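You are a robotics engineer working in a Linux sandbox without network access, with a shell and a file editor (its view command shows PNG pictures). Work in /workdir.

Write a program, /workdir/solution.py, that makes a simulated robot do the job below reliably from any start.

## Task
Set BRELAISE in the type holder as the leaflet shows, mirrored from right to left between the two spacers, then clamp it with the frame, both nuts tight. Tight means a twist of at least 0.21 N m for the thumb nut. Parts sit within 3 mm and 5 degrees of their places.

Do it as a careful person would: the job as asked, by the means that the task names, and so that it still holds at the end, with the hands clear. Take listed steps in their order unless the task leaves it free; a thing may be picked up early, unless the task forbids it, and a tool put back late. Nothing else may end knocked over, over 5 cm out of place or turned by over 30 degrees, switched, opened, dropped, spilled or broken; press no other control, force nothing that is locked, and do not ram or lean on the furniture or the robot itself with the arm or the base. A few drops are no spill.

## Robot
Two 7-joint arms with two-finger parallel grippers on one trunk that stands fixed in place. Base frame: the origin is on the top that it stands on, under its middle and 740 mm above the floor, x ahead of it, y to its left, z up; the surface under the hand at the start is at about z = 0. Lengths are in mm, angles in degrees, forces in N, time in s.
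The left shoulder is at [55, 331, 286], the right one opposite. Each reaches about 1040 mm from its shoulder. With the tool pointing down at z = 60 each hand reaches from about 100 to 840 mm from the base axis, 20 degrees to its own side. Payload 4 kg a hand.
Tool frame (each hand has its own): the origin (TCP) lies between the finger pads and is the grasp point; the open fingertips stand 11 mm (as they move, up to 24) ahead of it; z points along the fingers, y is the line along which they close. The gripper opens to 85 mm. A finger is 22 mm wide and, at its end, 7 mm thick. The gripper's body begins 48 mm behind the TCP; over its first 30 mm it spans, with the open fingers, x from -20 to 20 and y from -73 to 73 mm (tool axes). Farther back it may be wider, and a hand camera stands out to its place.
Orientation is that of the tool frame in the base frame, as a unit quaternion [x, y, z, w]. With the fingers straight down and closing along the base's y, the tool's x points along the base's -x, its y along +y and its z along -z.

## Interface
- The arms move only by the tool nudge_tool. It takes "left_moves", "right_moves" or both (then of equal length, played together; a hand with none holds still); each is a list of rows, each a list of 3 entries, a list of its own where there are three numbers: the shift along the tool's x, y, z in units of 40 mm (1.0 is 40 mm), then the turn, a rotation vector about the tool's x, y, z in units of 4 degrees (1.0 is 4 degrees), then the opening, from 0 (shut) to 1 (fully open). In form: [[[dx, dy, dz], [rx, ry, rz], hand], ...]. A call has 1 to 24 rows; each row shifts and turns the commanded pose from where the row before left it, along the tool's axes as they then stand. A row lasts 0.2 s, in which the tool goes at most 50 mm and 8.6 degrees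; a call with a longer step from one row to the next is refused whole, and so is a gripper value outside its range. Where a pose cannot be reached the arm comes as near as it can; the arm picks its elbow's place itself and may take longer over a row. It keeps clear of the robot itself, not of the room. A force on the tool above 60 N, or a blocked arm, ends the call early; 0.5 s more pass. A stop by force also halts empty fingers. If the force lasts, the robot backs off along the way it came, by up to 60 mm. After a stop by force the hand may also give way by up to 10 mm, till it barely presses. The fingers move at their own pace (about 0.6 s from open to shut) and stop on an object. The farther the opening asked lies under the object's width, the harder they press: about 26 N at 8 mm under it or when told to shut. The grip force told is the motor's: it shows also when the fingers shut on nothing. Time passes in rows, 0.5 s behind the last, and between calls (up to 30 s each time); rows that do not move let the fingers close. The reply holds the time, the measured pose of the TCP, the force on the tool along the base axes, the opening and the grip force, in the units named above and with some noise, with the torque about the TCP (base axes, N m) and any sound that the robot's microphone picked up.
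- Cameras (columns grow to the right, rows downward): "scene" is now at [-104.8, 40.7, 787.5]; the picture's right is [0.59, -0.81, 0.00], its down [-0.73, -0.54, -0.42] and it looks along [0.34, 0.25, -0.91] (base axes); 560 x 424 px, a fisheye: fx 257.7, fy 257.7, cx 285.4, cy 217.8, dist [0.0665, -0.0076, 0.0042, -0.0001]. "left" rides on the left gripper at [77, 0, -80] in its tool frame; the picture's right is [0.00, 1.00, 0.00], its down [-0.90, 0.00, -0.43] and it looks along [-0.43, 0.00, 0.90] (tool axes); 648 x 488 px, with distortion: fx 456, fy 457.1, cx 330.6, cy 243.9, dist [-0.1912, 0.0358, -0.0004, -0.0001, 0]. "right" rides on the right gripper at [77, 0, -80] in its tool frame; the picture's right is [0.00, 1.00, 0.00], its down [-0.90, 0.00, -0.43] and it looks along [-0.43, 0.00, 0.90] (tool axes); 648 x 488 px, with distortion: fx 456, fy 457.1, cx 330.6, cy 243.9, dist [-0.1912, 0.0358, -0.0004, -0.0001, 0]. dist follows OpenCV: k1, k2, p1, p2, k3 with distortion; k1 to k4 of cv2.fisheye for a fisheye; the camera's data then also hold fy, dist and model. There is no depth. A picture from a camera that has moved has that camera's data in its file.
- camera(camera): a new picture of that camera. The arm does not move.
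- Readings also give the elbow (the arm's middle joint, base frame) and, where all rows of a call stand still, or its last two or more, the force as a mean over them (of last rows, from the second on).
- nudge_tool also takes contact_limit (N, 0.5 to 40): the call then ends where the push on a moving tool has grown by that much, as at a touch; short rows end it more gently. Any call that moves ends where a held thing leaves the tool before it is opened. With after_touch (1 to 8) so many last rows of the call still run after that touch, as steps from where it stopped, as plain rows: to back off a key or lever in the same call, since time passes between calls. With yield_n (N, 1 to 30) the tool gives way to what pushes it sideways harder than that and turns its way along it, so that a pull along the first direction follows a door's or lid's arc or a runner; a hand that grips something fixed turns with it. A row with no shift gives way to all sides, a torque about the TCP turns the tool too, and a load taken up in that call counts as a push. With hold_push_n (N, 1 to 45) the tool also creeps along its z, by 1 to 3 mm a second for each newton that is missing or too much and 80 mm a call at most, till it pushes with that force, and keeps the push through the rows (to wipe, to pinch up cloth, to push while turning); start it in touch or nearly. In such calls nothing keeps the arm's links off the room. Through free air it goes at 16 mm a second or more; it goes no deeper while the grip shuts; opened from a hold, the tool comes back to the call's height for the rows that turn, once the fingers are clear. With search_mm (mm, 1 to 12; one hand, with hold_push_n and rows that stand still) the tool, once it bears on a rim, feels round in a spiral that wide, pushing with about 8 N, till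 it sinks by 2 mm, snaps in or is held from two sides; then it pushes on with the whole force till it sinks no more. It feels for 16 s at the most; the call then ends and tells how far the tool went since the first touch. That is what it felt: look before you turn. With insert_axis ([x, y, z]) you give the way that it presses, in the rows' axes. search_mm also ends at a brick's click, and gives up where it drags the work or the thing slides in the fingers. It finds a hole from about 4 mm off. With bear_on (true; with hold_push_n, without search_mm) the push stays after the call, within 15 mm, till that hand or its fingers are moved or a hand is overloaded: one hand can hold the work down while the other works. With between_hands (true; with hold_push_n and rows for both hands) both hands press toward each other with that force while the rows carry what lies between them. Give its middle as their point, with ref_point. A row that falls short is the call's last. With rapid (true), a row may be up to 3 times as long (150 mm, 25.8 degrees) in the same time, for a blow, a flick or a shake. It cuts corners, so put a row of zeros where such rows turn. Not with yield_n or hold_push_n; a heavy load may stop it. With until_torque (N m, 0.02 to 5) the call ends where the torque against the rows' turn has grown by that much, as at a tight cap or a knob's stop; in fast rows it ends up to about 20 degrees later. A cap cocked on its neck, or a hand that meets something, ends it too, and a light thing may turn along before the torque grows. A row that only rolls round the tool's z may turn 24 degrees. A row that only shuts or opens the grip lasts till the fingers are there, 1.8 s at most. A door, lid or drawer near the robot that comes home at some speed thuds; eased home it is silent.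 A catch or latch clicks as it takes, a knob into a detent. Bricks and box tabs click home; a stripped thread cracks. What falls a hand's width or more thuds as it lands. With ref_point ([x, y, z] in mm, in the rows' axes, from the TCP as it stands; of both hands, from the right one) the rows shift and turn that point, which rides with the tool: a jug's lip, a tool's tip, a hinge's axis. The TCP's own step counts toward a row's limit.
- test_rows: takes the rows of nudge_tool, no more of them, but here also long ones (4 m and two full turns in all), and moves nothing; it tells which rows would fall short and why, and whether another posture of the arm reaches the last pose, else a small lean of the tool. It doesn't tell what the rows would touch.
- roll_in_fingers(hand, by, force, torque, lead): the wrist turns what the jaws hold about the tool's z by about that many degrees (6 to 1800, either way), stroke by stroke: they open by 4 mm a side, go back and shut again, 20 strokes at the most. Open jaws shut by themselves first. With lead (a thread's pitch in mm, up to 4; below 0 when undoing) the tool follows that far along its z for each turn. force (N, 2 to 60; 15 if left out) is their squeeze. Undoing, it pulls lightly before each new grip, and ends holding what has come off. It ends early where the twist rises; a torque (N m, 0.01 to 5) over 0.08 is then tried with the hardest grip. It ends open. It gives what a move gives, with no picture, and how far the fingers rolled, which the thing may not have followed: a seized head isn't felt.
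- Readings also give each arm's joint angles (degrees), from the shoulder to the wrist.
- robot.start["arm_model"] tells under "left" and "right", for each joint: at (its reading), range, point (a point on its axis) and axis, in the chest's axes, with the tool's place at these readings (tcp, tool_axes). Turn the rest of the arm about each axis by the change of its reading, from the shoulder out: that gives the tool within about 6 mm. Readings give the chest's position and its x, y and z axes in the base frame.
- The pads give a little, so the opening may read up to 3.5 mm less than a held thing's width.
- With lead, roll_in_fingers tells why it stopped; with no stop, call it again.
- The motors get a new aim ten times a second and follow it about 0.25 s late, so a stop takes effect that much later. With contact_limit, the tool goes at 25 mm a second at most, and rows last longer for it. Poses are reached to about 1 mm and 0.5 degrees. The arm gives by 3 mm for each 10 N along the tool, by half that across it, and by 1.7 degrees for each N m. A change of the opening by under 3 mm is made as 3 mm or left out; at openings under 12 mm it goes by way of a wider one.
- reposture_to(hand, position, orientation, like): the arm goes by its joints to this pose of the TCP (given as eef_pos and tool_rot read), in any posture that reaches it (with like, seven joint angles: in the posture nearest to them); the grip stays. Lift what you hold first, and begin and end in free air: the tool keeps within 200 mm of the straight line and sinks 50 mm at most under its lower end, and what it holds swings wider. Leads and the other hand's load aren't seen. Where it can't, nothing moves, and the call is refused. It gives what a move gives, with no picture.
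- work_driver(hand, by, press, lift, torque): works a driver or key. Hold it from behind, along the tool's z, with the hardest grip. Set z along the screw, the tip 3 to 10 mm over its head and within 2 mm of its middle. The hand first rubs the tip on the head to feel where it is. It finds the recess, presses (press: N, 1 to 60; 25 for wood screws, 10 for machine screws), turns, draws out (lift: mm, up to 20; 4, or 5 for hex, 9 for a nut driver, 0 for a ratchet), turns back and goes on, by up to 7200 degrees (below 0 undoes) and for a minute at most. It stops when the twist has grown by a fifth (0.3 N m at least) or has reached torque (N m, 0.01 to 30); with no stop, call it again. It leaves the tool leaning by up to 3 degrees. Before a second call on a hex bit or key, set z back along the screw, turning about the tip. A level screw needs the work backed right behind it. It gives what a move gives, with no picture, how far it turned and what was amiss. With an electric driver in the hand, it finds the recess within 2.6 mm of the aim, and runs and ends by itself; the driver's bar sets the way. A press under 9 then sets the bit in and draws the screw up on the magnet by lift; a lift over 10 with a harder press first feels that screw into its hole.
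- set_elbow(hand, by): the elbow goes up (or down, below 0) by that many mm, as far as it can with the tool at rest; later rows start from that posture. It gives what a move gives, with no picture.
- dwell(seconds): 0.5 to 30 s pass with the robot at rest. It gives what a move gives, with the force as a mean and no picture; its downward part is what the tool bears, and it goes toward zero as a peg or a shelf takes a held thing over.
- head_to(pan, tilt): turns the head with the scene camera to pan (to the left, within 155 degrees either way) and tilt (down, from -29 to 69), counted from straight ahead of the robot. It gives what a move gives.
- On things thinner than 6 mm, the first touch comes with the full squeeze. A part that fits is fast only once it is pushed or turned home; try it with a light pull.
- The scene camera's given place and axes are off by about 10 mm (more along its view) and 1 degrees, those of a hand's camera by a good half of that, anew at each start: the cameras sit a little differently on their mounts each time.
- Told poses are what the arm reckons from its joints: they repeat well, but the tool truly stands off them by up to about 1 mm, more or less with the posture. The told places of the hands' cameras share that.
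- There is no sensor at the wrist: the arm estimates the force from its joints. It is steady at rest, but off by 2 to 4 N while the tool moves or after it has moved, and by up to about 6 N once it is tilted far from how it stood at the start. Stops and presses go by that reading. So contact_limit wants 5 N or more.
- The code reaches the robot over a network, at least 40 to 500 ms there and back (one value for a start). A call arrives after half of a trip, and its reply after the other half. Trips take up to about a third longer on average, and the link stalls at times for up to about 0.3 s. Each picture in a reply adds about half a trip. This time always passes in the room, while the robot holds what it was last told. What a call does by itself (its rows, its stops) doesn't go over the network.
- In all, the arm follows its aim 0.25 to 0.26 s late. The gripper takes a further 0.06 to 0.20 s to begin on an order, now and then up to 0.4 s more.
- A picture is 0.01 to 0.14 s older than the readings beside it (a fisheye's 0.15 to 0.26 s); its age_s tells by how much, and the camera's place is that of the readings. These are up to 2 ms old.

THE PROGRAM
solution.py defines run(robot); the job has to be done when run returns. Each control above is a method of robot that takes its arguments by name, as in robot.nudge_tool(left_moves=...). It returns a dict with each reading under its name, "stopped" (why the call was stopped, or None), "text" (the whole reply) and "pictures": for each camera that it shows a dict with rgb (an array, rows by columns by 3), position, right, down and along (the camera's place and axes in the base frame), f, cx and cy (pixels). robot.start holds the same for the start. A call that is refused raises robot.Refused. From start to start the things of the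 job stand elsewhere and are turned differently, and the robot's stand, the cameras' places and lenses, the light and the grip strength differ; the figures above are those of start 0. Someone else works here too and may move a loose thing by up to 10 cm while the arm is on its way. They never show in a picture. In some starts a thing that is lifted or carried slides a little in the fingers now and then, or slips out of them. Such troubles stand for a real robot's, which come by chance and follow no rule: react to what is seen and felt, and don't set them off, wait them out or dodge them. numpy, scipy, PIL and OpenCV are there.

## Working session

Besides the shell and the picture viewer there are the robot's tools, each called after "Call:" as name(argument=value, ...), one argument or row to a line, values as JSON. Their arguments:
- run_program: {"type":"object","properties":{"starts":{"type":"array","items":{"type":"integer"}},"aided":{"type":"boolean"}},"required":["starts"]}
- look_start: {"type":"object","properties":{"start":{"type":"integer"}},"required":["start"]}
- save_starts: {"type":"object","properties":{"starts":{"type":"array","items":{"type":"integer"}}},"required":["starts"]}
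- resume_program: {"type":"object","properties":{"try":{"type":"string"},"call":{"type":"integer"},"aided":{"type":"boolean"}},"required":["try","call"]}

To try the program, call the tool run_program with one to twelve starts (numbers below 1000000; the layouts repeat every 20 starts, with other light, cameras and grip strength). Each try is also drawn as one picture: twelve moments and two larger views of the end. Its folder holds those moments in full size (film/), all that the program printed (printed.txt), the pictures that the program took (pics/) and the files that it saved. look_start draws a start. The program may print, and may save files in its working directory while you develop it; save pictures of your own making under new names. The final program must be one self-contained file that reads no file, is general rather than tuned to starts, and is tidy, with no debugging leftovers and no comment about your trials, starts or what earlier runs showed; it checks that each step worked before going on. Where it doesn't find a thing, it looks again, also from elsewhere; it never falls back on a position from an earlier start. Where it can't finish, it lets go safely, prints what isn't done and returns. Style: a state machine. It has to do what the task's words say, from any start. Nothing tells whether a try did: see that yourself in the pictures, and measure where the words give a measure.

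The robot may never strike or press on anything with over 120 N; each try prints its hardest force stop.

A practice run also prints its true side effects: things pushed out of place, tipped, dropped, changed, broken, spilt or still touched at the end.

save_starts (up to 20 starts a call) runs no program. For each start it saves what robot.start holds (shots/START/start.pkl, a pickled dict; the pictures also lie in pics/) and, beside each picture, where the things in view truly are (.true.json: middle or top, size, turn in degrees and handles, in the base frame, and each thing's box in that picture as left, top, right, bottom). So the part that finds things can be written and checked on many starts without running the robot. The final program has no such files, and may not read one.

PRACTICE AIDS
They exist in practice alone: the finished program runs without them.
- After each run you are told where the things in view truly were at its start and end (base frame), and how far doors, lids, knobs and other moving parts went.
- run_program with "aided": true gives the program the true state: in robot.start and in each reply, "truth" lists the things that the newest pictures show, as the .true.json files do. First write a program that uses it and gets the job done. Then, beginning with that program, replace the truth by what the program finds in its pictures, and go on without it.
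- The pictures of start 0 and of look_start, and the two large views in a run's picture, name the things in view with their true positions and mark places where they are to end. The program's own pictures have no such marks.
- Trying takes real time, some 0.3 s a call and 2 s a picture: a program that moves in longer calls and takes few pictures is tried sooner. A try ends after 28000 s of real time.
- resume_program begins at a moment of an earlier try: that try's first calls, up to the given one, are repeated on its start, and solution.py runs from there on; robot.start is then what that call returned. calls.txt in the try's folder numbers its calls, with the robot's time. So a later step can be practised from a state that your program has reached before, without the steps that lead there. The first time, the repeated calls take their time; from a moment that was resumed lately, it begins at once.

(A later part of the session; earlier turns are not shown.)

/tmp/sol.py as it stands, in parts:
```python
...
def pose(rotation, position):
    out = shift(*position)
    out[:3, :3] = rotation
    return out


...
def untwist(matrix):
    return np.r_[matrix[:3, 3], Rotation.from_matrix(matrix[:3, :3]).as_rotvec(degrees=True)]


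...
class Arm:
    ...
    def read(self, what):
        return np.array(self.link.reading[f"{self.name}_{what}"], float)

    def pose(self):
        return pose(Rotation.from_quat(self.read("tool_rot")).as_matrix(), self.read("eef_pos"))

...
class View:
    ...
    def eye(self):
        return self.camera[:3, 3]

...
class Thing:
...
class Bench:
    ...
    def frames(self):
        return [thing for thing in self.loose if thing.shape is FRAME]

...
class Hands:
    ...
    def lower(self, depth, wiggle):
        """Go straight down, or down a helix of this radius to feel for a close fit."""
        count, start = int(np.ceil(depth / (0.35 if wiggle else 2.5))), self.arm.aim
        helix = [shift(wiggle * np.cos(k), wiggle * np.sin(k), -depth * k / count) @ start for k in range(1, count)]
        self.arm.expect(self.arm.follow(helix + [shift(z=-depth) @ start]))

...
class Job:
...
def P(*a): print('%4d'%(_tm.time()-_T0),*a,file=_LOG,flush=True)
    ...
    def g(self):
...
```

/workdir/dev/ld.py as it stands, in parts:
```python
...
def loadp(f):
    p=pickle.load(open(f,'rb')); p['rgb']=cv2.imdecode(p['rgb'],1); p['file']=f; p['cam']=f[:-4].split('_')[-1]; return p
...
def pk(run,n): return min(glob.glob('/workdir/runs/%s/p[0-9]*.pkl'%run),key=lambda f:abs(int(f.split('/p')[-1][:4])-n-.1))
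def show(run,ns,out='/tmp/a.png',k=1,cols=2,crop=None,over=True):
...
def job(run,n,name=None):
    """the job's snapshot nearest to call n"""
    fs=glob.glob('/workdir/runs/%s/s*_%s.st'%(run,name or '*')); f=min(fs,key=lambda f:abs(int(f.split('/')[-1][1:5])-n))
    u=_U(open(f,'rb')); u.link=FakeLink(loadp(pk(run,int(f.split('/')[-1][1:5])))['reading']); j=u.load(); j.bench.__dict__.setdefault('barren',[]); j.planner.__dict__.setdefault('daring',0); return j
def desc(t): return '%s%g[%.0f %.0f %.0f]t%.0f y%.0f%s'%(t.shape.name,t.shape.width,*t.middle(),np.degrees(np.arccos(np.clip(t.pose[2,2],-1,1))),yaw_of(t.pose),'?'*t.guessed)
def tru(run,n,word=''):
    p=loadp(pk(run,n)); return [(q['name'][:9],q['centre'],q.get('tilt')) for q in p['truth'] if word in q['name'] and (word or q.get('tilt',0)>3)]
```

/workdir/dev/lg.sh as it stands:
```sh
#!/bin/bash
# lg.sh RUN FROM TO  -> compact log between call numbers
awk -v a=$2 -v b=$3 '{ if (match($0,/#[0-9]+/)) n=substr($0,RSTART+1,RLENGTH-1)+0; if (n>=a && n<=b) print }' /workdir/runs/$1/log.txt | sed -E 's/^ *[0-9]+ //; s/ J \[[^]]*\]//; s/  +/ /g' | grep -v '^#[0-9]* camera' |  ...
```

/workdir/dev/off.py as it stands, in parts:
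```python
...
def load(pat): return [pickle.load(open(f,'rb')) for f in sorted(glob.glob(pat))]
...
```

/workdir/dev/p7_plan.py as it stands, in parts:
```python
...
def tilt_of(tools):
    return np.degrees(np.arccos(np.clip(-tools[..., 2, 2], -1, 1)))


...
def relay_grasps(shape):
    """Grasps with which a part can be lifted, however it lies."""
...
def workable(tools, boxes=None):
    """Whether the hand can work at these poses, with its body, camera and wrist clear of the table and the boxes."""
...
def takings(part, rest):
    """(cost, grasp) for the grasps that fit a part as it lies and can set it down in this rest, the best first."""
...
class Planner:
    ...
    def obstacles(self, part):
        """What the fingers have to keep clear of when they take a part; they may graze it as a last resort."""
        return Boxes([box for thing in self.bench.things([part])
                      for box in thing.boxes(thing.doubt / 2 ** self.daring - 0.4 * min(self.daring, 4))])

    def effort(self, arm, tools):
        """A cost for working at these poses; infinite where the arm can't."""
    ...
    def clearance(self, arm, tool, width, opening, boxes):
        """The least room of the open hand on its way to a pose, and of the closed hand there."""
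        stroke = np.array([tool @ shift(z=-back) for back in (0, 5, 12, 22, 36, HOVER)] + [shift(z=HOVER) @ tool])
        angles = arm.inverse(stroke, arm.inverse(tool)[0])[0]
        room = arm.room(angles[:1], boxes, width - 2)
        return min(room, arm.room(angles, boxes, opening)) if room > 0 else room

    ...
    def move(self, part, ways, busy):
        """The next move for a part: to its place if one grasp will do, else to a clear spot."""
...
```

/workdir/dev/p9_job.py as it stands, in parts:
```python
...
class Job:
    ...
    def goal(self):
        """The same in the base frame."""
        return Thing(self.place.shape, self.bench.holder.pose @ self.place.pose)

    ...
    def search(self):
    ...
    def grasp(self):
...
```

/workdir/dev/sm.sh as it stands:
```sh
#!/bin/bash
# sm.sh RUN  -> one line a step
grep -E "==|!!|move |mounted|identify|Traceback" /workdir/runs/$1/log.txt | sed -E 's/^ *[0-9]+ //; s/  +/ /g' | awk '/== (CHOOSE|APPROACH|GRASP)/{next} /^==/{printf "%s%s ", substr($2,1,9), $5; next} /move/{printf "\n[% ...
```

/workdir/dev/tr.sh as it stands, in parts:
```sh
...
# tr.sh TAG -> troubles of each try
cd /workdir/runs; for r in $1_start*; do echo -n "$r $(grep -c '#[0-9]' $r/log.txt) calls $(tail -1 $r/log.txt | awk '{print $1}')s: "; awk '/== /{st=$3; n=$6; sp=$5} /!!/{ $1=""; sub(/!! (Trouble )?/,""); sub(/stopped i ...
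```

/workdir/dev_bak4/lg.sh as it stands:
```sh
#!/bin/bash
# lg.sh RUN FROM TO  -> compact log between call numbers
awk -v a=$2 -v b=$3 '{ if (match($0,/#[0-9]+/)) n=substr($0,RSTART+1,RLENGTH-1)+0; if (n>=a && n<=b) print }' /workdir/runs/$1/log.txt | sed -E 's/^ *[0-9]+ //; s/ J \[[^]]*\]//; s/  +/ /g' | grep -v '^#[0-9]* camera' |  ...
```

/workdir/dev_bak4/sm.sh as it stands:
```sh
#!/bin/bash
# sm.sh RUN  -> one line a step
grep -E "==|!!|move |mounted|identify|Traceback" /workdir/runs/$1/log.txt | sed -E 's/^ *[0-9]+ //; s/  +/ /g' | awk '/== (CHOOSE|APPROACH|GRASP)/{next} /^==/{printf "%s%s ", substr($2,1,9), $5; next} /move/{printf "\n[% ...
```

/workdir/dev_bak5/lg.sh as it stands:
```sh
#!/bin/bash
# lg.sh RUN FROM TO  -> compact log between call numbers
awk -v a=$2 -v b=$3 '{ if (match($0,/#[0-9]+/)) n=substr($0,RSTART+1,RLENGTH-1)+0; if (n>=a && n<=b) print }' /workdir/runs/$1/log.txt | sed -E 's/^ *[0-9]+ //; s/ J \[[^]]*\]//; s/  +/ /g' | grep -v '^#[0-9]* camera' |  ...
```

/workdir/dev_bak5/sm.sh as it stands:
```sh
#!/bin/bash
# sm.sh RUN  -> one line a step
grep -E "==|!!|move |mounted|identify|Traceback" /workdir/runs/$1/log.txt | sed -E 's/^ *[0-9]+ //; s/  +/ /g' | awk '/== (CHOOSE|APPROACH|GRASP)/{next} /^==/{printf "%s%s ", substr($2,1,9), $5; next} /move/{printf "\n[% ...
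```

View /tmp/a.png

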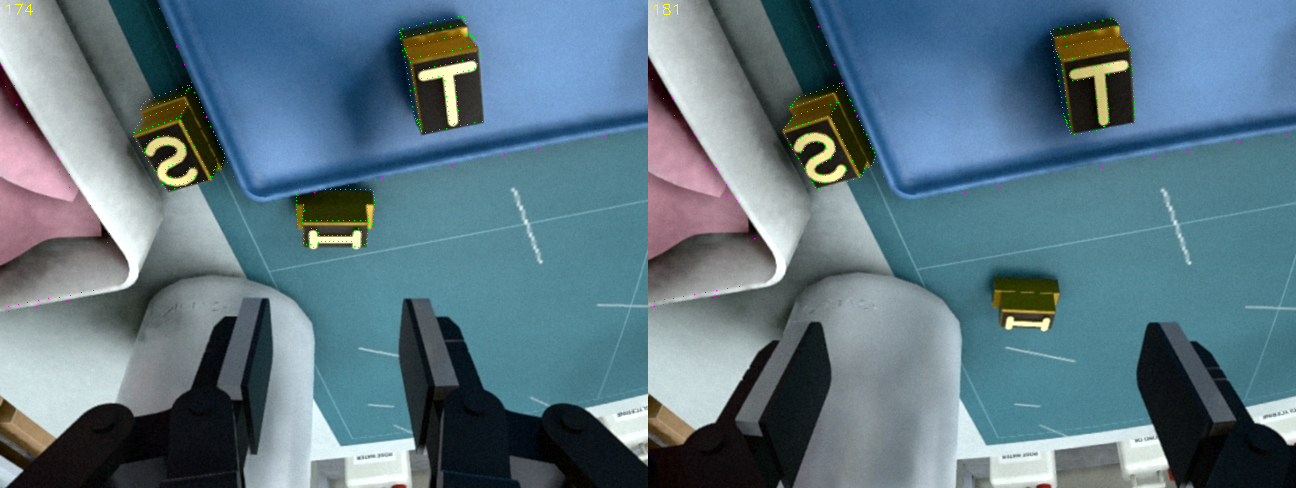

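```bash
cd /workdir/dev; python - <<'E'
from t_plan import *
j=job('022_start68',182,'choose'); P=j.planner; b=j.bench
part=[t for t in b.loose if t.shape.name=='I'][0]; print(part.pose, part.guessed)
boxes=P.obstacles(part)
rest=np.eye(4)
tk=takings(part,rest); print(len(tk), len(relay_grasps(part.shape)))
tools=part.pose@[g.tool for _,g in tk]
print('tilts',np.unique(np.round(tilt_of(tools))), 'widths',np.unique([g.width for _,g in tk]))
for arm in P.arms:
    e=P.effort(arm,tools); ok=np.isfinite(e); print(arm.name,ok.sum(), workable(tools,boxes)[ok].sum())
    rs=[(P.clearance(arm,tools[k],tk[k][1].width,tk[k][1].width+6,boxes),tilt_of(tools[k]),tk[k][1].width,e[k]+tk[k][0],tools[k][:3,2],tools[k][:3,0]) for k in np.flatnonzero(ok)]
    rs.sort(key=lambda r:-r[0])
    for r in rs[:6]: print(np.round(r[:4],1),r[4],r[5])
    print(sum(r[0]>0 for r in rs))
E
```

```text
[[ -0.95  -0.3    0.    77.31]
 [  0.3   -0.95   0.   246.65]
 [  0.     0.     1.    -0.03]
 [  0.     0.     0.     1.  ]] False
1372 9152
tilts [ 0.  9. 18. 27. 36. 45. 54. 63.] widths [12. 24. 30.]
left 83 74
[-0.2 36.  12.  77.5] [ 0.18  0.56 -0.81] [-0.24 -0.77 -0.59]
[-0.3 36.  12.  96.5] [ 0.18  0.56 -0.81] [-0.24 -0.77 -0.59]
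[-0.9 36.  12.  78.5] [ 0.18  0.56 -0.81] [-0.24 -0.77 -0.59]
[ -1.1  36.   12.  108.4] [ 0.18  0.56 -0.81] [-0.24 -0.77 -0.59]
[-1.7 36.  12.  80.6] [ 0.18  0.56 -0.81] [-0.24 -0.77 -0.59]
[ -1.8  36.   12.  133.3] [ 0.18  0.56 -0.81] [-0.24 -0.77 -0.59]
0
right 792 774
[ 11.5  18.   12.  126.6] [ 0.09  0.29 -0.95] [-0.29 -0.91 -0.31]
[10.9 18.  12.  89.4] [ 0.09  0.29 -0.95] [-0.29 -0.91 -0.31]
[10.  18.  12.  76.2] [ 0.09  0.29 -0.95] [-0.29 -0.91 -0.31]
[  8.7  36.1  24.  155.5] [-0.56  0.18 -0.81] [ 0.77 -0.24 -0.59]
[  8.4  18.   12.  120.9] [ 0.09  0.29 -0.95] [-0.29 -0.91 -0.31]
[ 8.1 18.  12.  69.7] [ 0.09  0.29 -0.95] [-0.29 -0.91 -0.31]
64
```

```bash
cd /workdir/dev; ./sm.sh 022_start60 300 | head -8; ./lg.sh 022_start60 112 124 150; python - <<'E'
from t_plan import *
j=job('022_start60',118,'set_down'); print([desc(t) for t in j.bench.loose]); print([desc(t) for t in j.bench.large.values()]); print(j.bench.table.reshape(-1,2)); print(desc(Thing(j.hands.held.shape,j.hands.arm.pose()@j.hands.held.pose)), j.move.grasp.width,j.move.grasp.cost)
E
```

```text
SURVEY@0 SEARCH@17 STUDY@19  identify 1 [173. 416. 4.] -> spacer14 [179 416 14] tilt 0 TRUE [('blank sp', [179.0, 416.0, 14.0], 0)] 5s STUDY@30  identify 1 [185. 456. 4.] -> spacer14 [186 456 14] tilt 0 TRUE [('blank sp', [186.0, 456.0, 14.0], 0)] 5s 
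[l spacer [186.25455.66,14. M t24c79] SET_BLOCK@46 CHECK@57 {spacer [0.3 0.1 0. 0. 0. 0.1]} 
[l B [231.98534.68,15.49] M t16c56] !! the left hand was stopped: stopped in row 5 (left hand): the held thing left the tool; the commanded pose is now the measured one RECOVER@65 
[l B [230.13531.21,15.48] M t16c96] SET_BLOCK@74 CHECK@84 {B [-0.8 -0.4 0.1 0. 0. 0.3]} STUDY@85  identify 1 [113. 397. 0.] -> block17 [109 397 10] tilt 90 TRUE [('letter r', [109.0, 397.0, 9.0], 90)] 6s 
[l block [109.31396.91,9.8 relay t36c195] SET_DOWN@103 
[l block [360.04298.12,8.5 relay t27c221] SET_DOWN@118 !! the left hand was stopped: stopped (left hand): the held thing left the tool; the commanded pose is now the measured one RECOVER@120 SEARCH@123 SEARCH@125 SEARCH@127 SEARCH@129 SEARCH@131 SEARCH@133 SEARCH@135 SEARCH@137 SEARCH@139 SEARCH@143

#112 t347 nudge l 24 [355.8, 273.8, 74.3] F [1.2, 0.0, -2.0] w 42.1 
#113 t349 nudge l 3 [359.3, 268.1, 75.7] F [1.8, -1.2, -2.2] w 42.1 
 holder [185.4 231.21] -93.92 d [-0. 0. 0.] loose (b)sPTLAIS h0
== GRASP step 2 @114
#115 t353 nudge l 2 [359.7, 278.3, 55.4] F [0.1, -1.5, -0.1] w 42.1 
#116 t355 nudge l 7 {'contact_limit': 10} [359.9, 293.3, 26.9] F [1.0, -2.5, -2.2] w 42.1 
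#117 t357 nudge l 1 [360.0, 293.1, 27.3] F [0.8, -2.6, -1.8] w 29.9 
#118 t359 nudge l 5 [359.1, 293.5, 82.6] F [0.9, -1.2, -1.5] w 29.9 
== SET_DOWN step 2 @118
#119 t363 reposture l 0 [541.7, 345.7, 125.2] F [1.7, 0.4, -2.1] w 29.9 
#120 t365 reposture l 0 [541.5, 343.6, 93.6] F [1.4, -2.5, -2.4] w 0.0 STOP stopped (left hand): the held thing left the tool; the commanded pose is n
!! Trouble the left hand was stopped: stopped (left hand): the held thing left the tool; the commanded pose is now the measured one
== RECOVER step 2 @120
#121 t367 nudge l 3 [541.7, 343.0, 94.6] F [1.1, -1.3, -1.3] w 0.0 ['heard: thud']
#122 t369 nudge l 4 [541.7, 342.9, 94.6] F [1.1, -1.3, -1.3] w 85.1 
 holder [185.4 231.21] -93.92 d [-0. 0. 0.] loose sPTLAIS h0
== CHOOSE step 2 @123
== SEARCH step 2 @123
#124 t375 reposture l 0 [447.1, 293.3, 232.5] F [1.2, -1.8, -1.5] w 85.1 
['spacer14[178 415 14]t0 y89', 'P18[240 462 15]t0 y-90', 'T20[179 507 15]t0 y-90', 'L16[1 402 12]t0 y125', 'A21[301 554 16]t0 y-90', 'I12[181 599 12]t0 y88', 'S18[131 546 11]t0 y165']
['leaflet0[486 -103 113]t0 y-98', 'holder0[226 228 22]t0 y-94', 'cloth tray0[245 714 25]t0 y90', 'clamp tray0[210 -77 8]t0 y-94', 'type tray0[240 484 6]t0 y90']
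[[ 709.09  806.06]
 [ 703.75  815.94]
 [ 697.69  819.42]
 [ 672.36  820.54]
 [ 593.67  822.15]
 [ -25.05  826.67]
 [ -63.37  826.3 ]
 [ -77.94  822.09]
 [ -80.73  815.74]
 [ -82.68  804.19]
 [ -84.97  771.38]
 [ -91.28  556.11]
 [ -94.53  406.25]
 [-106.52 -242.98]
 [-107.46 -374.19]
 [-105.99 -388.26]
 [-103.72 -395.55]
 [-101.02 -399.4 ]
 [ -94.77 -400.14]
 [ 483.43 -414.65]
 [ 523.01 -414.89]
 [ 527.93 -411.61]
 [ 532.7  -403.89]
 [ 700.33  171.97]
 [ 700.81  185.06]]
block17[359 273 57]t90 y79 30.0 31.0
```

```bash
cd /workdir/dev; ./lg.sh 022_start60 100 111 150; python - <<'E'
from t_plan import *
for n in (104,109,111,114,123,125,127,129):
    p=loadp(pk('022_start60',n)); print(n,[(q['name'][:12],q['centre'],q.get('tilt')) for q in p['truth'] if 'letter r' in q['name']])
show('022_start60',[114,123,125,127])
E
ls ../runs/022_start60/film | head -20; ls ../runs/022_start60 | grep -v '^p0\|^s0'
```

```text
#100 t313 nudge l 2 [141.6, 409.6, 55.9] F [0.1, -1.6, 1.0] w 43.7 
#101 t315 nudge l 7 {'contact_limit': 10} [124.4, 402.6, 30.0] F [-0.4, -1.0, 1.0] w 43.7 
#102 t317 nudge l 1 [124.8, 402.7, 30.0] F [1.2, -2.8, 1.9] w 29.9 
#103 t319 nudge l 5 [124.9, 402.7, 84.3] F [1.4, -2.1, -1.9] w 29.9 
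== SET_DOWN step 2 @103
#104 t324 nudge l 19 [360.4, 314.4, 84.3] F [0.4, -2.0, -1.2] w 29.9 
#105 t325 nudge l 1 [360.3, 314.5, 84.5] F [0.4, -2.1, -1.2] w 29.9 
 holder [185.4 231.21] -93.92 d [-0. 0. 0.] loose sPTLAIS h0 held d [-0.63 0.12 -0.75 0.08 0.03 -0.1 ]
#107 t332 nudge l 4 [359.9, 314.6, 41.7] F [1.4, -1.8, 0.1] w 29.9 
#108 t334 nudge l 6 {'contact_limit': 8} [359.9, 314.4, 30.0] F [0.3, -1.1, 1.8] w 29.9 STOP stopped in row 6 (left hand): the force on the tool chang
#109 t336 nudge l 3 [359.9, 314.4, 29.9] F [0.5, -1.4, 1.5] w 42.1 
#110 t338 nudge l 4 [360.0, 347.9, 74.9] F [0.7, -1.8, 0.1] w 42.1 
 holder [185.4 231.21] -93.92 d [-0. 0. 0.] loose (b)sPTLAIS h0
== CHOOSE step 2 @111
 move left block [360.04 298.12 8.5 ] yaw 96 mounts False tilt 27 open 43 cost 221
== APPROACH step 2 @111
104 [('letter r blo', [360.0, 298.0, 64.0], 90)]
109 [('letter r blo', [360.0, 298.0, 9.0], 90)]
111 [('letter r blo', [360.0, 298.0, 9.0], 90)]
114 [('letter r blo', [360.0, 298.0, 9.0], 90)]
123 []
125 []
127 [('letter r blo', [1047.0, 555.0, -731.0], 90)]
129 [('letter r blo', [1047.0, 555.0, -731.0], 90)]
00_0s.png
01_49s.png
02_110s.png
03_216s.png
04_367s.png
05_571s.png
06_849s.png
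07_1056s.png
08_1302s.png
09_1698s.png
10_2096s.png
11_2465s.png
calls.txt
film
film.png
log.txt
pics
printed.txt
solution.py
```

View /tmp/a.png

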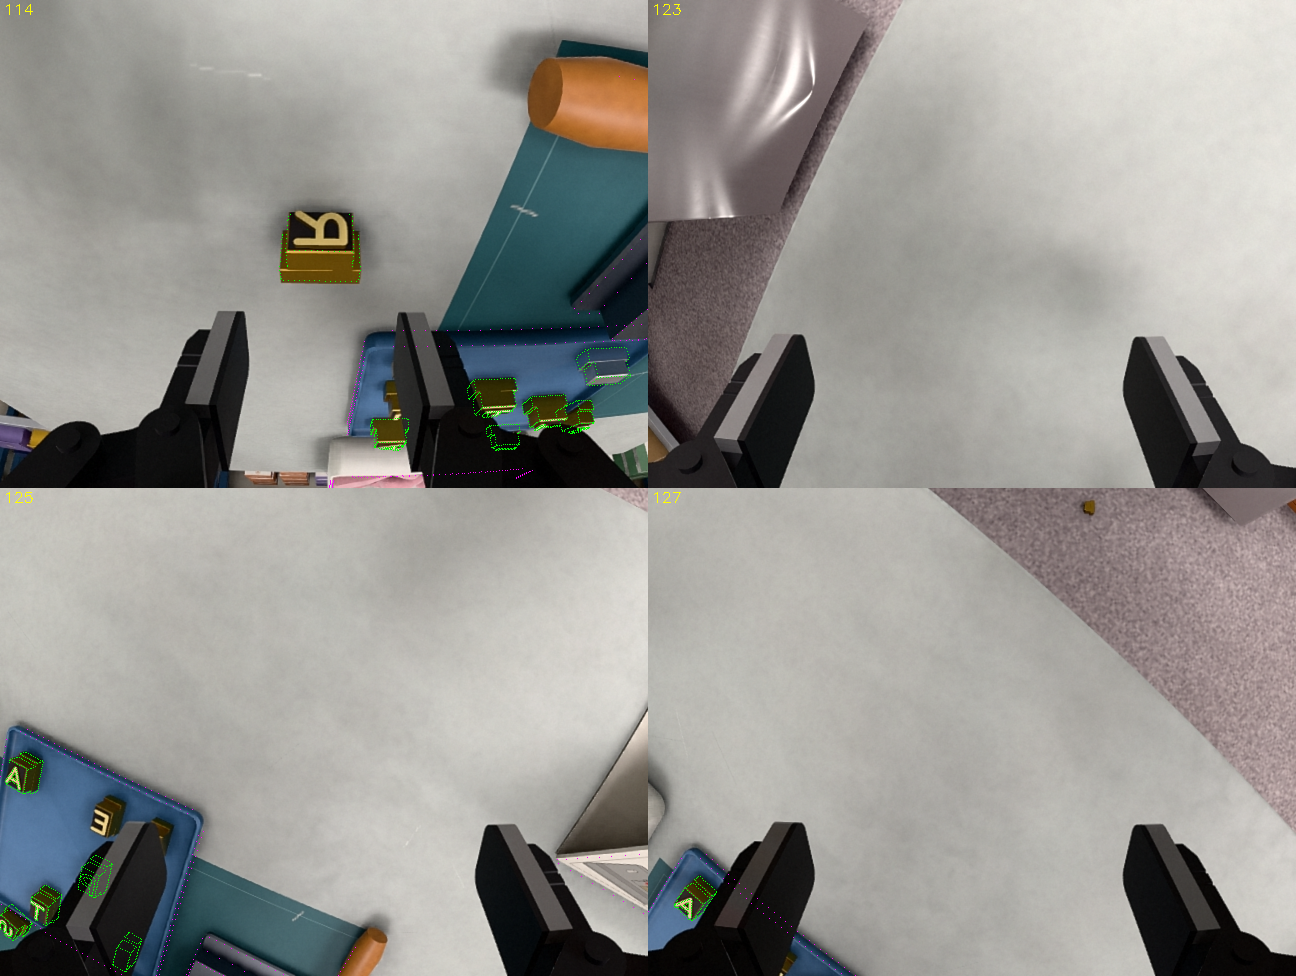

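```bash
cd /workdir/dev; python - <<'E'
from t_plan import *
import glob
last={}
for f in sorted(glob.glob('/workdir/runs/022_start60/p0*.pkl'))[:45]:
    p=pickle.load(open(f,'rb'))
    for q in p['truth'] or []:
        if 'block' in q['name'] or 'spacer' in q['name']:
            k=q['name']; 
            L=last.setdefault(k,[])
            if all(norm(np.array(c)-q['centre'])>5 for c in L): L.append(q['centre']); print(f[-14:-4],k,q['centre'],q.get('tilt'))
E
./lg.sh 022_start60 57 72 150; cat ../runs/022_start60/calls.txt | sed -n 118,124p | cut -c1-400
```

```text
0009_scene letter b block [232.0, 535.0, 16.0] 0
0009_scene letter e block [301.0, 462.0, 16.0] 0
0009_scene letter l block [1.0, 401.0, 12.0] 0
0009_scene letter a block [301.0, 554.0, 16.0] 0
0009_scene letter i block [181.0, 600.0, 12.0] 0
0009_scene letter s block [131.0, 546.0, 12.0] 0
0009_scene letter e block [301.0, 416.0, 16.0] 0
0009_scene blank spacer [186.0, 456.0, 14.0] 0
0009_scene letter t block [179.0, 508.0, 16.0] 0
p0012_left letter p block [240.0, 462.0, 16.0] 0
p0017_left letter r block [109.0, 397.0, 9.0] 90
p0017_left blank spacer [179.0, 416.0, 14.0] 0
p0050_left blank spacer [181.0, 159.0, 66.0] 0
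p0052_left blank spacer [181.0, 159.0, 39.0] 0
p0058_left blank spacer [181.0, 154.0, 26.0] 0
p0077_left letter b block [182.0, 174.0, 67.0] 0
p0079_left letter b block [182.0, 175.0, 41.0] 0
p0085_left letter b block [181.0, 170.0, 28.0] 0
p0106_left letter r block [360.0, 298.0, 64.0] 90
p0111_left letter r block [360.0, 298.0, 9.0] 90
p0127_left letter r block [1047.0, 555.0, -731.0] 90
#57 t185 nudge l 4 [178.8, 128.5, 101.7] F [0.3, -2.7, -1.3] w 32.9 
== CHECK step 1 @57
 holder [185.76 229.92] -93.89 d [ 0.17 -0.15 0. ] loose sETPSBIAL(b)?E h4
 mounted spacer [0.3 0.1 0. 0. 0. 0.1]
== CHOOSE step 1 @58
 move left B [231.98 534.68 15.49] yaw 32 mounts True tilt 16 open 37 cost 56
== APPROACH step 1 @58
#59 t194 nudge l 20 [245.0, 543.4, 93.2] F [0.3, -2.4, -1.3] w 36.8 
#60 t196 reposture l 0 [245.2, 543.3, 93.3] F [-0.4, -2.1, -1.1] w 36.8 
 holder [185.76 229.92] -93.89 d [ 0. 0. -0.] loose TBEAPIsESL(b)? h0
== GRASP step 1 @61
#62 t201 nudge l 2 [239.3, 539.9, 70.8] F [0.8, -2.4, 0.2] w 36.8 
#63 t204 nudge l 7 {'contact_limit': 10} [232.3, 535.6, 40.3] F [0.0, -1.7, -0.4] w 36.8 
#64 t206 nudge l 1 [232.2, 535.8, 40.1] F [1.7, -2.0, -0.6] w 23.9 
#65 t208 nudge l 5 [232.3, 535.4, 92.7] F [0.7, -2.1, -1.5] w 0.0 STOP stopped in row 5 (left hand): the held thing left the tool; the commanded pose 
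!! Trouble the left hand was stopped: stopped in row 5 (left hand): the held thing left the tool; the commanded pose is now the measured one
== RECOVER step 1 @65
#66 t209 nudge l 3 [232.3, 535.5, 92.6] F [0.6, -2.1, -1.5] w 0.0 
#67 t212 nudge l 4 [232.3, 535.5, 92.5] F [0.7, -2.1, -1.5] w 85.1 
 holder [185.76 229.92] -93.89 d [ 0. 0. -0.] loose TBPIESAsEL(b)? h0
== CHOOSE step 1 @68
 move left B [230.13 531.21 15.48] yaw 34 mounts True tilt 16 open 37 cost 96
== APPROACH step 1 @68
#69 t216 nudge l 1 [243.6, 539.2, 93.4] F [0.1, -0.5, -0.4] w 36.8 
 holder [185.76 229.92] -93.89 d [ 0. 0. -0.] loose BTEAIPSsEL(b)? h0
== GRASP step 1 @70
#71 t222 nudge l 2 [238.1, 535.9, 71.2] F [1.3, -2.4, 0.2] w 36.8 
#72 t224 nudge l 7 {'contact_limit': 10} [230.8, 531.0, 39.8] F [1.0, -1.9, 1.5] w 36.8 
118 359.2 s nudge_tool
119 362.9 s reposture_to
120 365.3 s reposture_to
121 366.9 s nudge_tool
122 369.4 s nudge_tool
123 369.9 s camera
124 375.0 s reposture_to
```

```bash
cd /workdir/dev; cat > t_slip.py <<'E'
import glob,re,pickle,numpy as np
for log in sorted(glob.glob('/workdir/runs/0*/log.txt')):
    L=open(log).read().split('\n'); run=log.split('/')[-2]; part=None; prev=None
    for i,l in enumerate(L):
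        m=re.search(r'move (left|right) (\S+) \[',l)
        if m: part=m[2]
        m=re.search(r'#(\d+) t\S+ (\S+) (\S) \d+ .*?\[([-\d., ]+)\] F',l)
        if m and 'held thing left' in l:
            n=int(m[1]); pos=np.array(eval(m[4])); 
            fs=sorted(glob.glob('/workdir/runs/%s/p0*.pkl'%run)); before={}; res=None
            T=lambda f:[q for q in (pickle.load(open(f,'rb')).get('truth') or []) if any(w in q['name'] for w in ('block','spacer','nut','frame'))]
            old=[q for f in fs if n-60<int(f.split('/p')[-1][:4])<n for q in T(f)]
            for f in [f for f in fs if int(f.split('/p')[-1][:4])>n][:8]:
                new=[q for q in T(f) if not any(o['name']==q['name'] and np.linalg.norm(np.array(o['centre'])-q['centre'])<1.5 for o in old) and (part.lower()+' b' in q['name'] or part in q['name'])]
                if new: res=min(new,key=lambda q:np.linalg.norm(pos[:2]-q['centre'][:2])); break
            print(run,n,part,m[2],prev,pos,res and (res['centre'],res.get('tilt'),round(np.linalg.norm(pos[:2]-res['centre'][:2]))))
        if m: prev=np.array(eval(m[4])).round()
E
python t_slip.py
```

```text
015_start5 67 R nudge [284.  22.  92.] [ 227.1 -217.3   90.6] ([106.0, -234.0, 9.0], 90, 122)
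015_start5 149 block nudge [ 378. -120.   28.] [ 378.8 -119.2   81.1] ([379.0, -124.0, 12.0], 180, 5)
016_start4 264 E nudge [301. 116.  39.] [300.8 116.2  83.9] ([189.0, -65.0, 67.0], 0, 213)
016_start5 108 spacer nudge [ 216. -208.  330.] [ 217.  -208.   218.9] None
017_start1 128 block reposture [357. -92. 330.] [ 383.1 -156.5  191.3] ([315.0, -24.0, 16.0], 101, 149)
017_start1 241 block reposture [364. -96. 130.] [ 400.  -134.   197.4] ([390.0, -218.0, 14.0], 159, 85)
017_start10 307 block nudge [400. -81.  29.] [399.3 -80.9  85. ] ([391.0, -63.0, 14.0], 105, 20)
017_start10 612 block nudge [395. -77.  31.] [396.3 -77.3  73.8] None
017_start17 431 block nudge [361. -59.  28.] [360.4 -58.7  83.7] ([337.0, -21.0, 12.0], 0, 44)
017_start6 138 R nudge [339. -97.  34.] [339.1 -96.5  88.3] ([354.0, -88.0, 12.0], 0, 17)
017_start9 257 block nudge [380. -40.  28.] [379.9 -39.8  84.3] ([371.0, -30.0, 12.0], 0, 13)
017_start9 354 E nudge [274. 201.  40.] [274.1 201.8  89.7] ([227.0, -75.0, 68.0], 0, 281)
018_start14 371 nut nudge [ 379. -220.   30.] [ 378.8 -220.5   86.7] ([382.0, -216.0, 8.0], 0, 6)
018_start16 397 nut nudge [ 401. -143.   30.] [ 401.1 -142.9   81.2] None
018_start18 42 spacer nudge [165. 101.  40.] [165.3 101.6  89.8] ([165.0, 95.0, 14.0], 0, 7)
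018_start19 379 nut nudge [381.  40.  87.] [321.2  79.5  90. ] ([328.0, 74.0, 8.0], 0, 9)
018_start4 607 nut nudge [341. -60.  25.] [341.3 -58.9  75. ] None
020_start1 55 nut reposture [388. -87.  84.] [ 387.3 -184.1  120.3] ([421.0, -223.0, 8.0], 0, 51)
020_start16 77 nut nudge [496. -74.  84.] [470.9 -55.6 125.9] ([476.0, -78.0, 8.0], 0, 23)
020_start16 101 nut reposture [636.  46. 128.] [575.4  71.4  82.3] ([520.0, 23.0, 8.0], 0, 74)
020_start5 109 nut nudge [ 465. -162.   88.] [ 439.  -149.6   85.4] ([424.0, -113.0, 8.0], 0, 40)
021_start42 400 frame nudge [ 253. -287.   41.] [ 253.4 -287.    41.2] ([262.0, -290.0, 12.0], 4, 9)
021_start45 259 spacer nudge [222.  67.  93.] [ 233.2 -101.    91.7] ([240.0, -103.0, 36.0], 0, 7)
021_start47 80 R nudge [278.  82.  91.] [281.2 -25.8  92. ] ([315.0, -50.0, 9.0], 90, 42)
021_start47 461 frame reposture [240. -86.  84.] [240.  -86.6  83.8] ([199.0, -103.0, 17.0], 35, 44)
021_start57 254 block nudge [ 342. -125.   33.] [ 341.8 -125.1   89.4] ([291.0, -109.0, 12.0], 0, 53)
021_start57 301 I nudge [290. 197.  39.] [289.3 197.5  86.3] ([291.0, 186.0, 10.0], 90, 12)
021_start57 312 I nudge [290. 197.  39.] [290.9 196.7  86.5] ([291.0, 186.0, 10.0], 90, 11)
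022_start60 65 B nudge [232. 536.  40.] [232.3 535.4  92.7] ([230.0, 531.0, 16.0], 0, 5)
022_start60 120 block reposture [542. 346. 125.] [541.5 343.6  93.6] ([1047.0, 555.0, -731.0], 90, 548)
022_start61 68 R nudge [307.  14.  39.] [307.2  13.6  83.4] ([228.0, -227.0, 65.0], 1, 253)
022_start62 225 S nudge [193. 159.  41.] [191.9 159.2  87.8] ([188.0, -135.0, 67.0], 0, 294)
022_start76 62 B nudge [319.  98.  93.] [ 274.9 -159.4   83.7] ([295.0, -141.0, 14.0], 105, 27)
022_start78 79 R nudge [211.  88.  39.] [210.6  89.   78.1] ([186.0, -161.0, 68.0], 0, 251)
```

```bash
cd /workdir/runs; grep -h '!!' 01[89]_*/log.txt 02*/log.txt | sed -E 's/^ *[0-9]+ //; s/letter [A-Z]/letter/; s/(left|right) hand/hand/g; s/row [0-9]+/row/' | cut -c1-110 | sort | uniq -c | sort -rn; grep -l 'no clear way' 0*/log.txt; cd ../dev; cat p1_geom.py | sed -n 1,200p | grep -n "^def \|^class " ; cat ed.py
```

```text
    104 !! Trouble the hand was stopped: injected drop
    104 !! INJECT drop
     55 !! Trouble no hand can take the frame where it lies
     25 !! Trouble no hand can take the letter where it lies
     17 !! Trouble the hand was stopped: stopped in row (hand): the held thing left the tool; the commanded pose is no
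     14 !! Trouble no clear way for the hand
     13 !! Trouble no hand can turn the nut
     12 !! Trouble no hand can take the block where it lies
      9 !! Trouble no hand can take the nut where it lies
      4 !! Trouble the hand was stopped: out of reach
      3 !! Trouble the hand was stopped: stopped (hand): the held thing left the tool; the commanded pose is now the m
      3 !! Trouble the fingers missed the letter
      2 !! Trouble the letter doesn't seat
      1 !! Trouble the type holder isn't where it was
      1 !! Trouble the frame has slipped out of the fingers
      1 !! Trouble the fingers missed the nut
      1 !! Trouble the fingers missed the frame
      1 !! Trouble the fingers met something beside the frame
      1 !! Trouble no camera gets a look there
017_start11/log.txt
022_start67/log.txt
022_start68/log.txt
8:def turn(axis, degrees):
20:def shift(x=0.0, y=0.0, z=0.0):
26:def pose(rotation, position):
32:def flat(x, y, z, yaw):
36:def twist(step):
41:def untwist(matrix):
45:def apply(matrix, points):
49:def yaw_of(matrix):
53:def wrap(degrees, period=360):
57:def gap(a, b):
63:def apart(a, b):
68:def between(a, b, count):
74:def to_segment(points, a, b):
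82:class Boxes:
109:def corners_of(boxes):
def sub(f,a,b,n=1):
    s=open('/workdir/dev/'+f).read(); assert s.count(a)>=1,(f,a); assert n==0 or s.count(a)==1,('many',f,a); open('/workdir/dev/'+f,'w').write(s.replace(a,b))
def cut(f,a,b,new=''):
    """replace from the start of a up to (not including) b"""
    s=open('/workdir/dev/'+f).read(); i=s.index(a); j=s.index(b,i+1) if b else len(s); open('/workdir/dev/'+f,'w').write(s[:i]+new+s[j:])
```

```bash
cd /workdir/dev; python - <<'E'
from t_plan import *
show('022_start78',[381,392])
j=job('022_start78',382,'choose'); print([desc(t) for t in j.bench.loose]); print([desc(t) for t in j.bench.large.values()]); fr=j.bench.frames[0]; print(untwist(inv(j.goal.pose)@fr.pose))
print(tru('022_start78',381,'frame'))
E
./sm.sh 022_start78 500 | tail -3
```

```text
['nut0[255 -303 11]t0 y0?', 'P18[242 131 15]t0 y-89', 'T20[181 180 15]t0 y-91', 'nut0[266 -427 11]t0 y-6?', 'frame0[179 -124 27]t52 y86']
['leaflet0[547 -394 113]t0 y-90', 'holder0[230 -126 22]t0 y-94', 'cloth tray0[246 365 25]t0 y90', 'type tray0[242 153 6]t0 y90', 'clamp tray0[222 -417 8]t0 y-90']
[   1.98  -13.81   -0.58    0.2   -78.85 -161.79]
[('clamp fra', [189.0, -127.0, 47.0], 0)]
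[r frame [207.93,-395.24 relay t24c158] SET_DOWN@279 
[r frame [378.86-79.44,2.78] M t8c38] LAY_FRAME@295 !! INJECT drop !! the right hand was stopped: injected drop RECOVER@298 INSPECT@303 {spacer NO} {B [-0. 0.4 0. -0. -0. -0.3]} {R [ 0.2 0.4 0. -0. -0. -0.5]} {E [ 0.4 0.2 0. -0. -0. 0.1]} {L [ 0.3 -0.1 0. -0. -0. -0.1]} {A [ 0.2 -0.1 0. -0. -0. 0. ]} {I [ 0.1 0.1 0. -0. 0. -0.3]} {S [ 0.2 0.1 0. -0. 0. -0.3]} {E [ 0.5 0.3 0. -0. 0. -0.1]} {spacer NO} STUDY_FRA@310 INSPECT@319 {spacer [-0.1 -0. -0.1 -0. 0. 1.6]} {B [ 0. 0.3 -0. -0.1 -0. 0.9]} {R 
```

View /tmp/a.png

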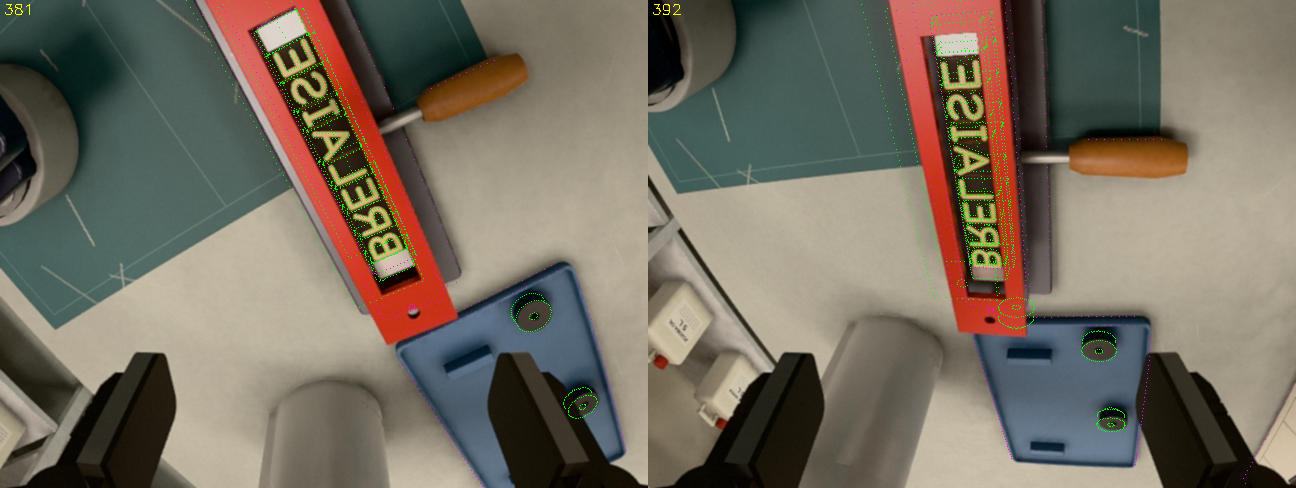

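```bash
cd /workdir/dev; grep -n "^def " p5_see.py | tr '\n' ';'; sed -n '/^def fit_frame/,/^def read_scene/p' p5_see.py | head -90; cat t_frame3.py
```

```text
11:def seen_edges(view, shape, where, others=None):;19:def edge_scores(view, shape, poses, offsets, axes, step, others):;35:def search(views, shape, poses, radius, step, axes=LEVEL, others=None):;44:def turned(thing, angles, axis=Z, axes=np.eye(4)):;50:def refine(views, thing, reach, prior, others=None, axes=np.eye(4)):;70:def silhouette(view, thing):;77:def on_level(shift_by, turn_by, rise=0.1, tilt=0.1):;82:def level(where):;87:def blobs(mask, least):;94:def morph(mask, kind, size):;99:def filled(mask):;107:def rectangle(points):;117:def glyph_template(letter, points, blur):;126:def correlate(values, weights, mask):;132:def glyph_bank():;144:def legibility(view, thing):;155:def glyph_matches(view, plane, cells):;178:def read_letters(view, floor_at):;202:def fit_region(view, shape, colour, height, near, radius):;222:def find_holder(view, mask):;235:def find_leaflet(view):;251:def read_scene(view):;285:def leanings(shape):;293:def odd_patches(view, known):;305:def part_like(view, patch):;312:def colour_share(views, thing, colour):;318:def right_colour(views, thing):;324:def likely_parts(views, shapes, places, spread, others, leaning=False):;349:def guess(view, patch, floor_at, others):;366:def identify(views, shapes, places, spread, others):;381:def centred(in_hand, planned):;387:def slide_frame(views, frame, reach):;393:def fit_frame(views, frame, prior, others, reach):;401:def rough_frame(view, red):;409:def leaning_frame(views, rough, others):;418:def see_held(view, held):;439:def clear_of_borders(view, thing):;443:def enclosed(view, thing, others):;451:def plainness(views, thing, others=None):;455:def in_view(view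, thing, others=None):;def fit_frame(views, frame, prior, others, reach):
    """The frame fitted to the views, and the share of its edges that match; none, unless its ends do."""
    frame = refine(views, frame, 2.5, prior, others, level(frame.pose))[0]
    frame, fit = refine(views, slide_frame(views, frame, reach), 2, prior, others, level(frame.pose))
    ends = refine(views, Thing(FRAME_ENDS, frame.pose), 0.5, on_level(0.1, 0.05), others)[1]
    return frame, fit.matched * (ends.matched > 0.45 and ends.shown > 15)


def rough_frame(view, red):
    """A guess at the frame from its red pixels, if they form a long strip."""
    where, length, width = rectangle(view.ground(red, 22)) if len(red) else (None, 0, 0)
    if length < 110 or width > 90:
        return []
    return [slide_frame([view], Thing(FRAME, shift(z=19) @ where, guessed=True), max(126 - length / 2, 4))]


def leaning_frame(views, rough, others):
    """The frame fitted to several views, however it leans, and the share of its edges that match."""
    poses = [rough.pose @ turn(Z, yaw) @ turn(Y, pitch) @ turn(X, roll)
             for yaw, pitch, roll in product((-4, -2, 0, 2, 4), range(-12, 13, 4), range(-40, 41, 10))]
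    where = search(views, FRAME, poses, 12, 4, np.diag([1, 1, 1.5]), others)[1]
    where = search(views, FRAME, [where @ turn(X, roll) for roll in range(-12, 13, 4)], 6, 1.5, np.eye(3), others)[1]
    return fit_frame(views, Thing(FRAME, where), [3, 3, 5, 8, 3, 2], others, 40)


def see_held(view, held):
    """The held part with its pose in the tool frame fitted to the picture, or None if it doesn't show.

    The frame may slide and turn in the fingers. Of a small part only the way down can be told.
    """
    expected = Thing(held.shape, view.tool @ held.pose)
    if held.shape is FRAME:
        poses = turned(expected, range(-30, 31, 3), Y, view.tool)
        slid = search(view, FRAME, poses, 9, 0.6, view.tool[:3, [X, Z]].T)[1]
        priors = [1, 0.3, 0.3, 0.4, 0.3, 0.4], [2, 0.3, 2, 0.4, 3, 0.4]
    else:
        slid = search(view, held.shape, [shift(z=-2.5) @ expected.pose], 4, 0.4, np.eye(3)[2:])[1]
        priors = [[0.1, 0.3, 0.1, 0.4, 0.1, 0.4]] * 2
    (kept, close), (moved, free) = (refine(view, Thing(held.shape, where), 1.0, prior, axes=view.tool)
                                    for where, prior in zip((expected.pose, slid), priors))
    seen, fit = (moved, free) if free.matched > close.matched + 0.1 else (kept, close)
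    if held.shape is FRAME:
        seen, fit = refine(view, slide_frame([view], seen, 14), 1.0, priors[0], axes=view.tool)
    return Thing(held.shape, inv(view.tool) @ seen.pose) if fit.matched > 0.45 else None


def clear_of_borders(view, thing):
    return not (view.cover(thing.corners(), 2) & view.hidden).any()


def enclosed(view, thing, others):
    """Whether the picture shows edges on every side of a thing."""
    edges = placed(thing.pose, seen_edges(view, silhouette(view, thing).shape, thing.pose, others))
    pixels, _, step = find_edges(view, edges, 1.5)
    sector = (np.arctan2(*(pixels - view.project(thing.middle())).T) * 3 / np.pi % 6).astype(int)
    return len(edges) > 10 and all((step[sector == k] > 4).mean() > 0.3 for k in range(6) if (sector == k).sum() > 2)


def plainness(views, thing, others=None):
    return search(views, thing.shape, [thing.pose], 0, 0.1, others=others)[0]


def in_view(view, thing, others=None):
    """The share of a thing's near side that the picture shows."""
    whole = seen_edges(view, thing.shape, thing.pose)
    points = apply(thing.pose, seen_edges(view, thing.shape, thing.pose, others)[:, :3])
    return view.shows(view.project(points)).sum() / max(len(whole), 1)


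from t_frame2 import *
def tri(a):
    r,ns=a; S=[prep(pk('021_start'+r,n)) for n in ns]; b=S[0][2]; q=[q for q in S[-1][0]['truth'] if 'frame' in q['name']][0]
    for p,v,_,h in S:
        f=b.find_frame(v)
        if f: b.loose=[t for t in b.loose if t.shape is not FRAME]+f
    if not b.frames: return a,'none'
    e0=err(b.frames[0],q); b.frames[0].guessed=True; t0=time.time()
    b.study_frame([s[1] for s in S])
    return a,e0,'->',[err(f,q) for f in b.frames],'%.0fs'%(time.time()-t0)
if __name__=='__main__':
    cv2.setNumThreads(1)
    for x in Pool(2).map(tri,[('41',(349,352,354)),('41',(345,349,356)),('41',(356,358,362)),('41',(362,364,366)),('41',(412,410,407)),('42',(382,384,387)),('42',(384,387,391)),('42',(420,422,425)),('42',(405,409)),('47',(470,473,476)),('47',(476,478,482)),('47',(491,493,495))]): print(*x)
```

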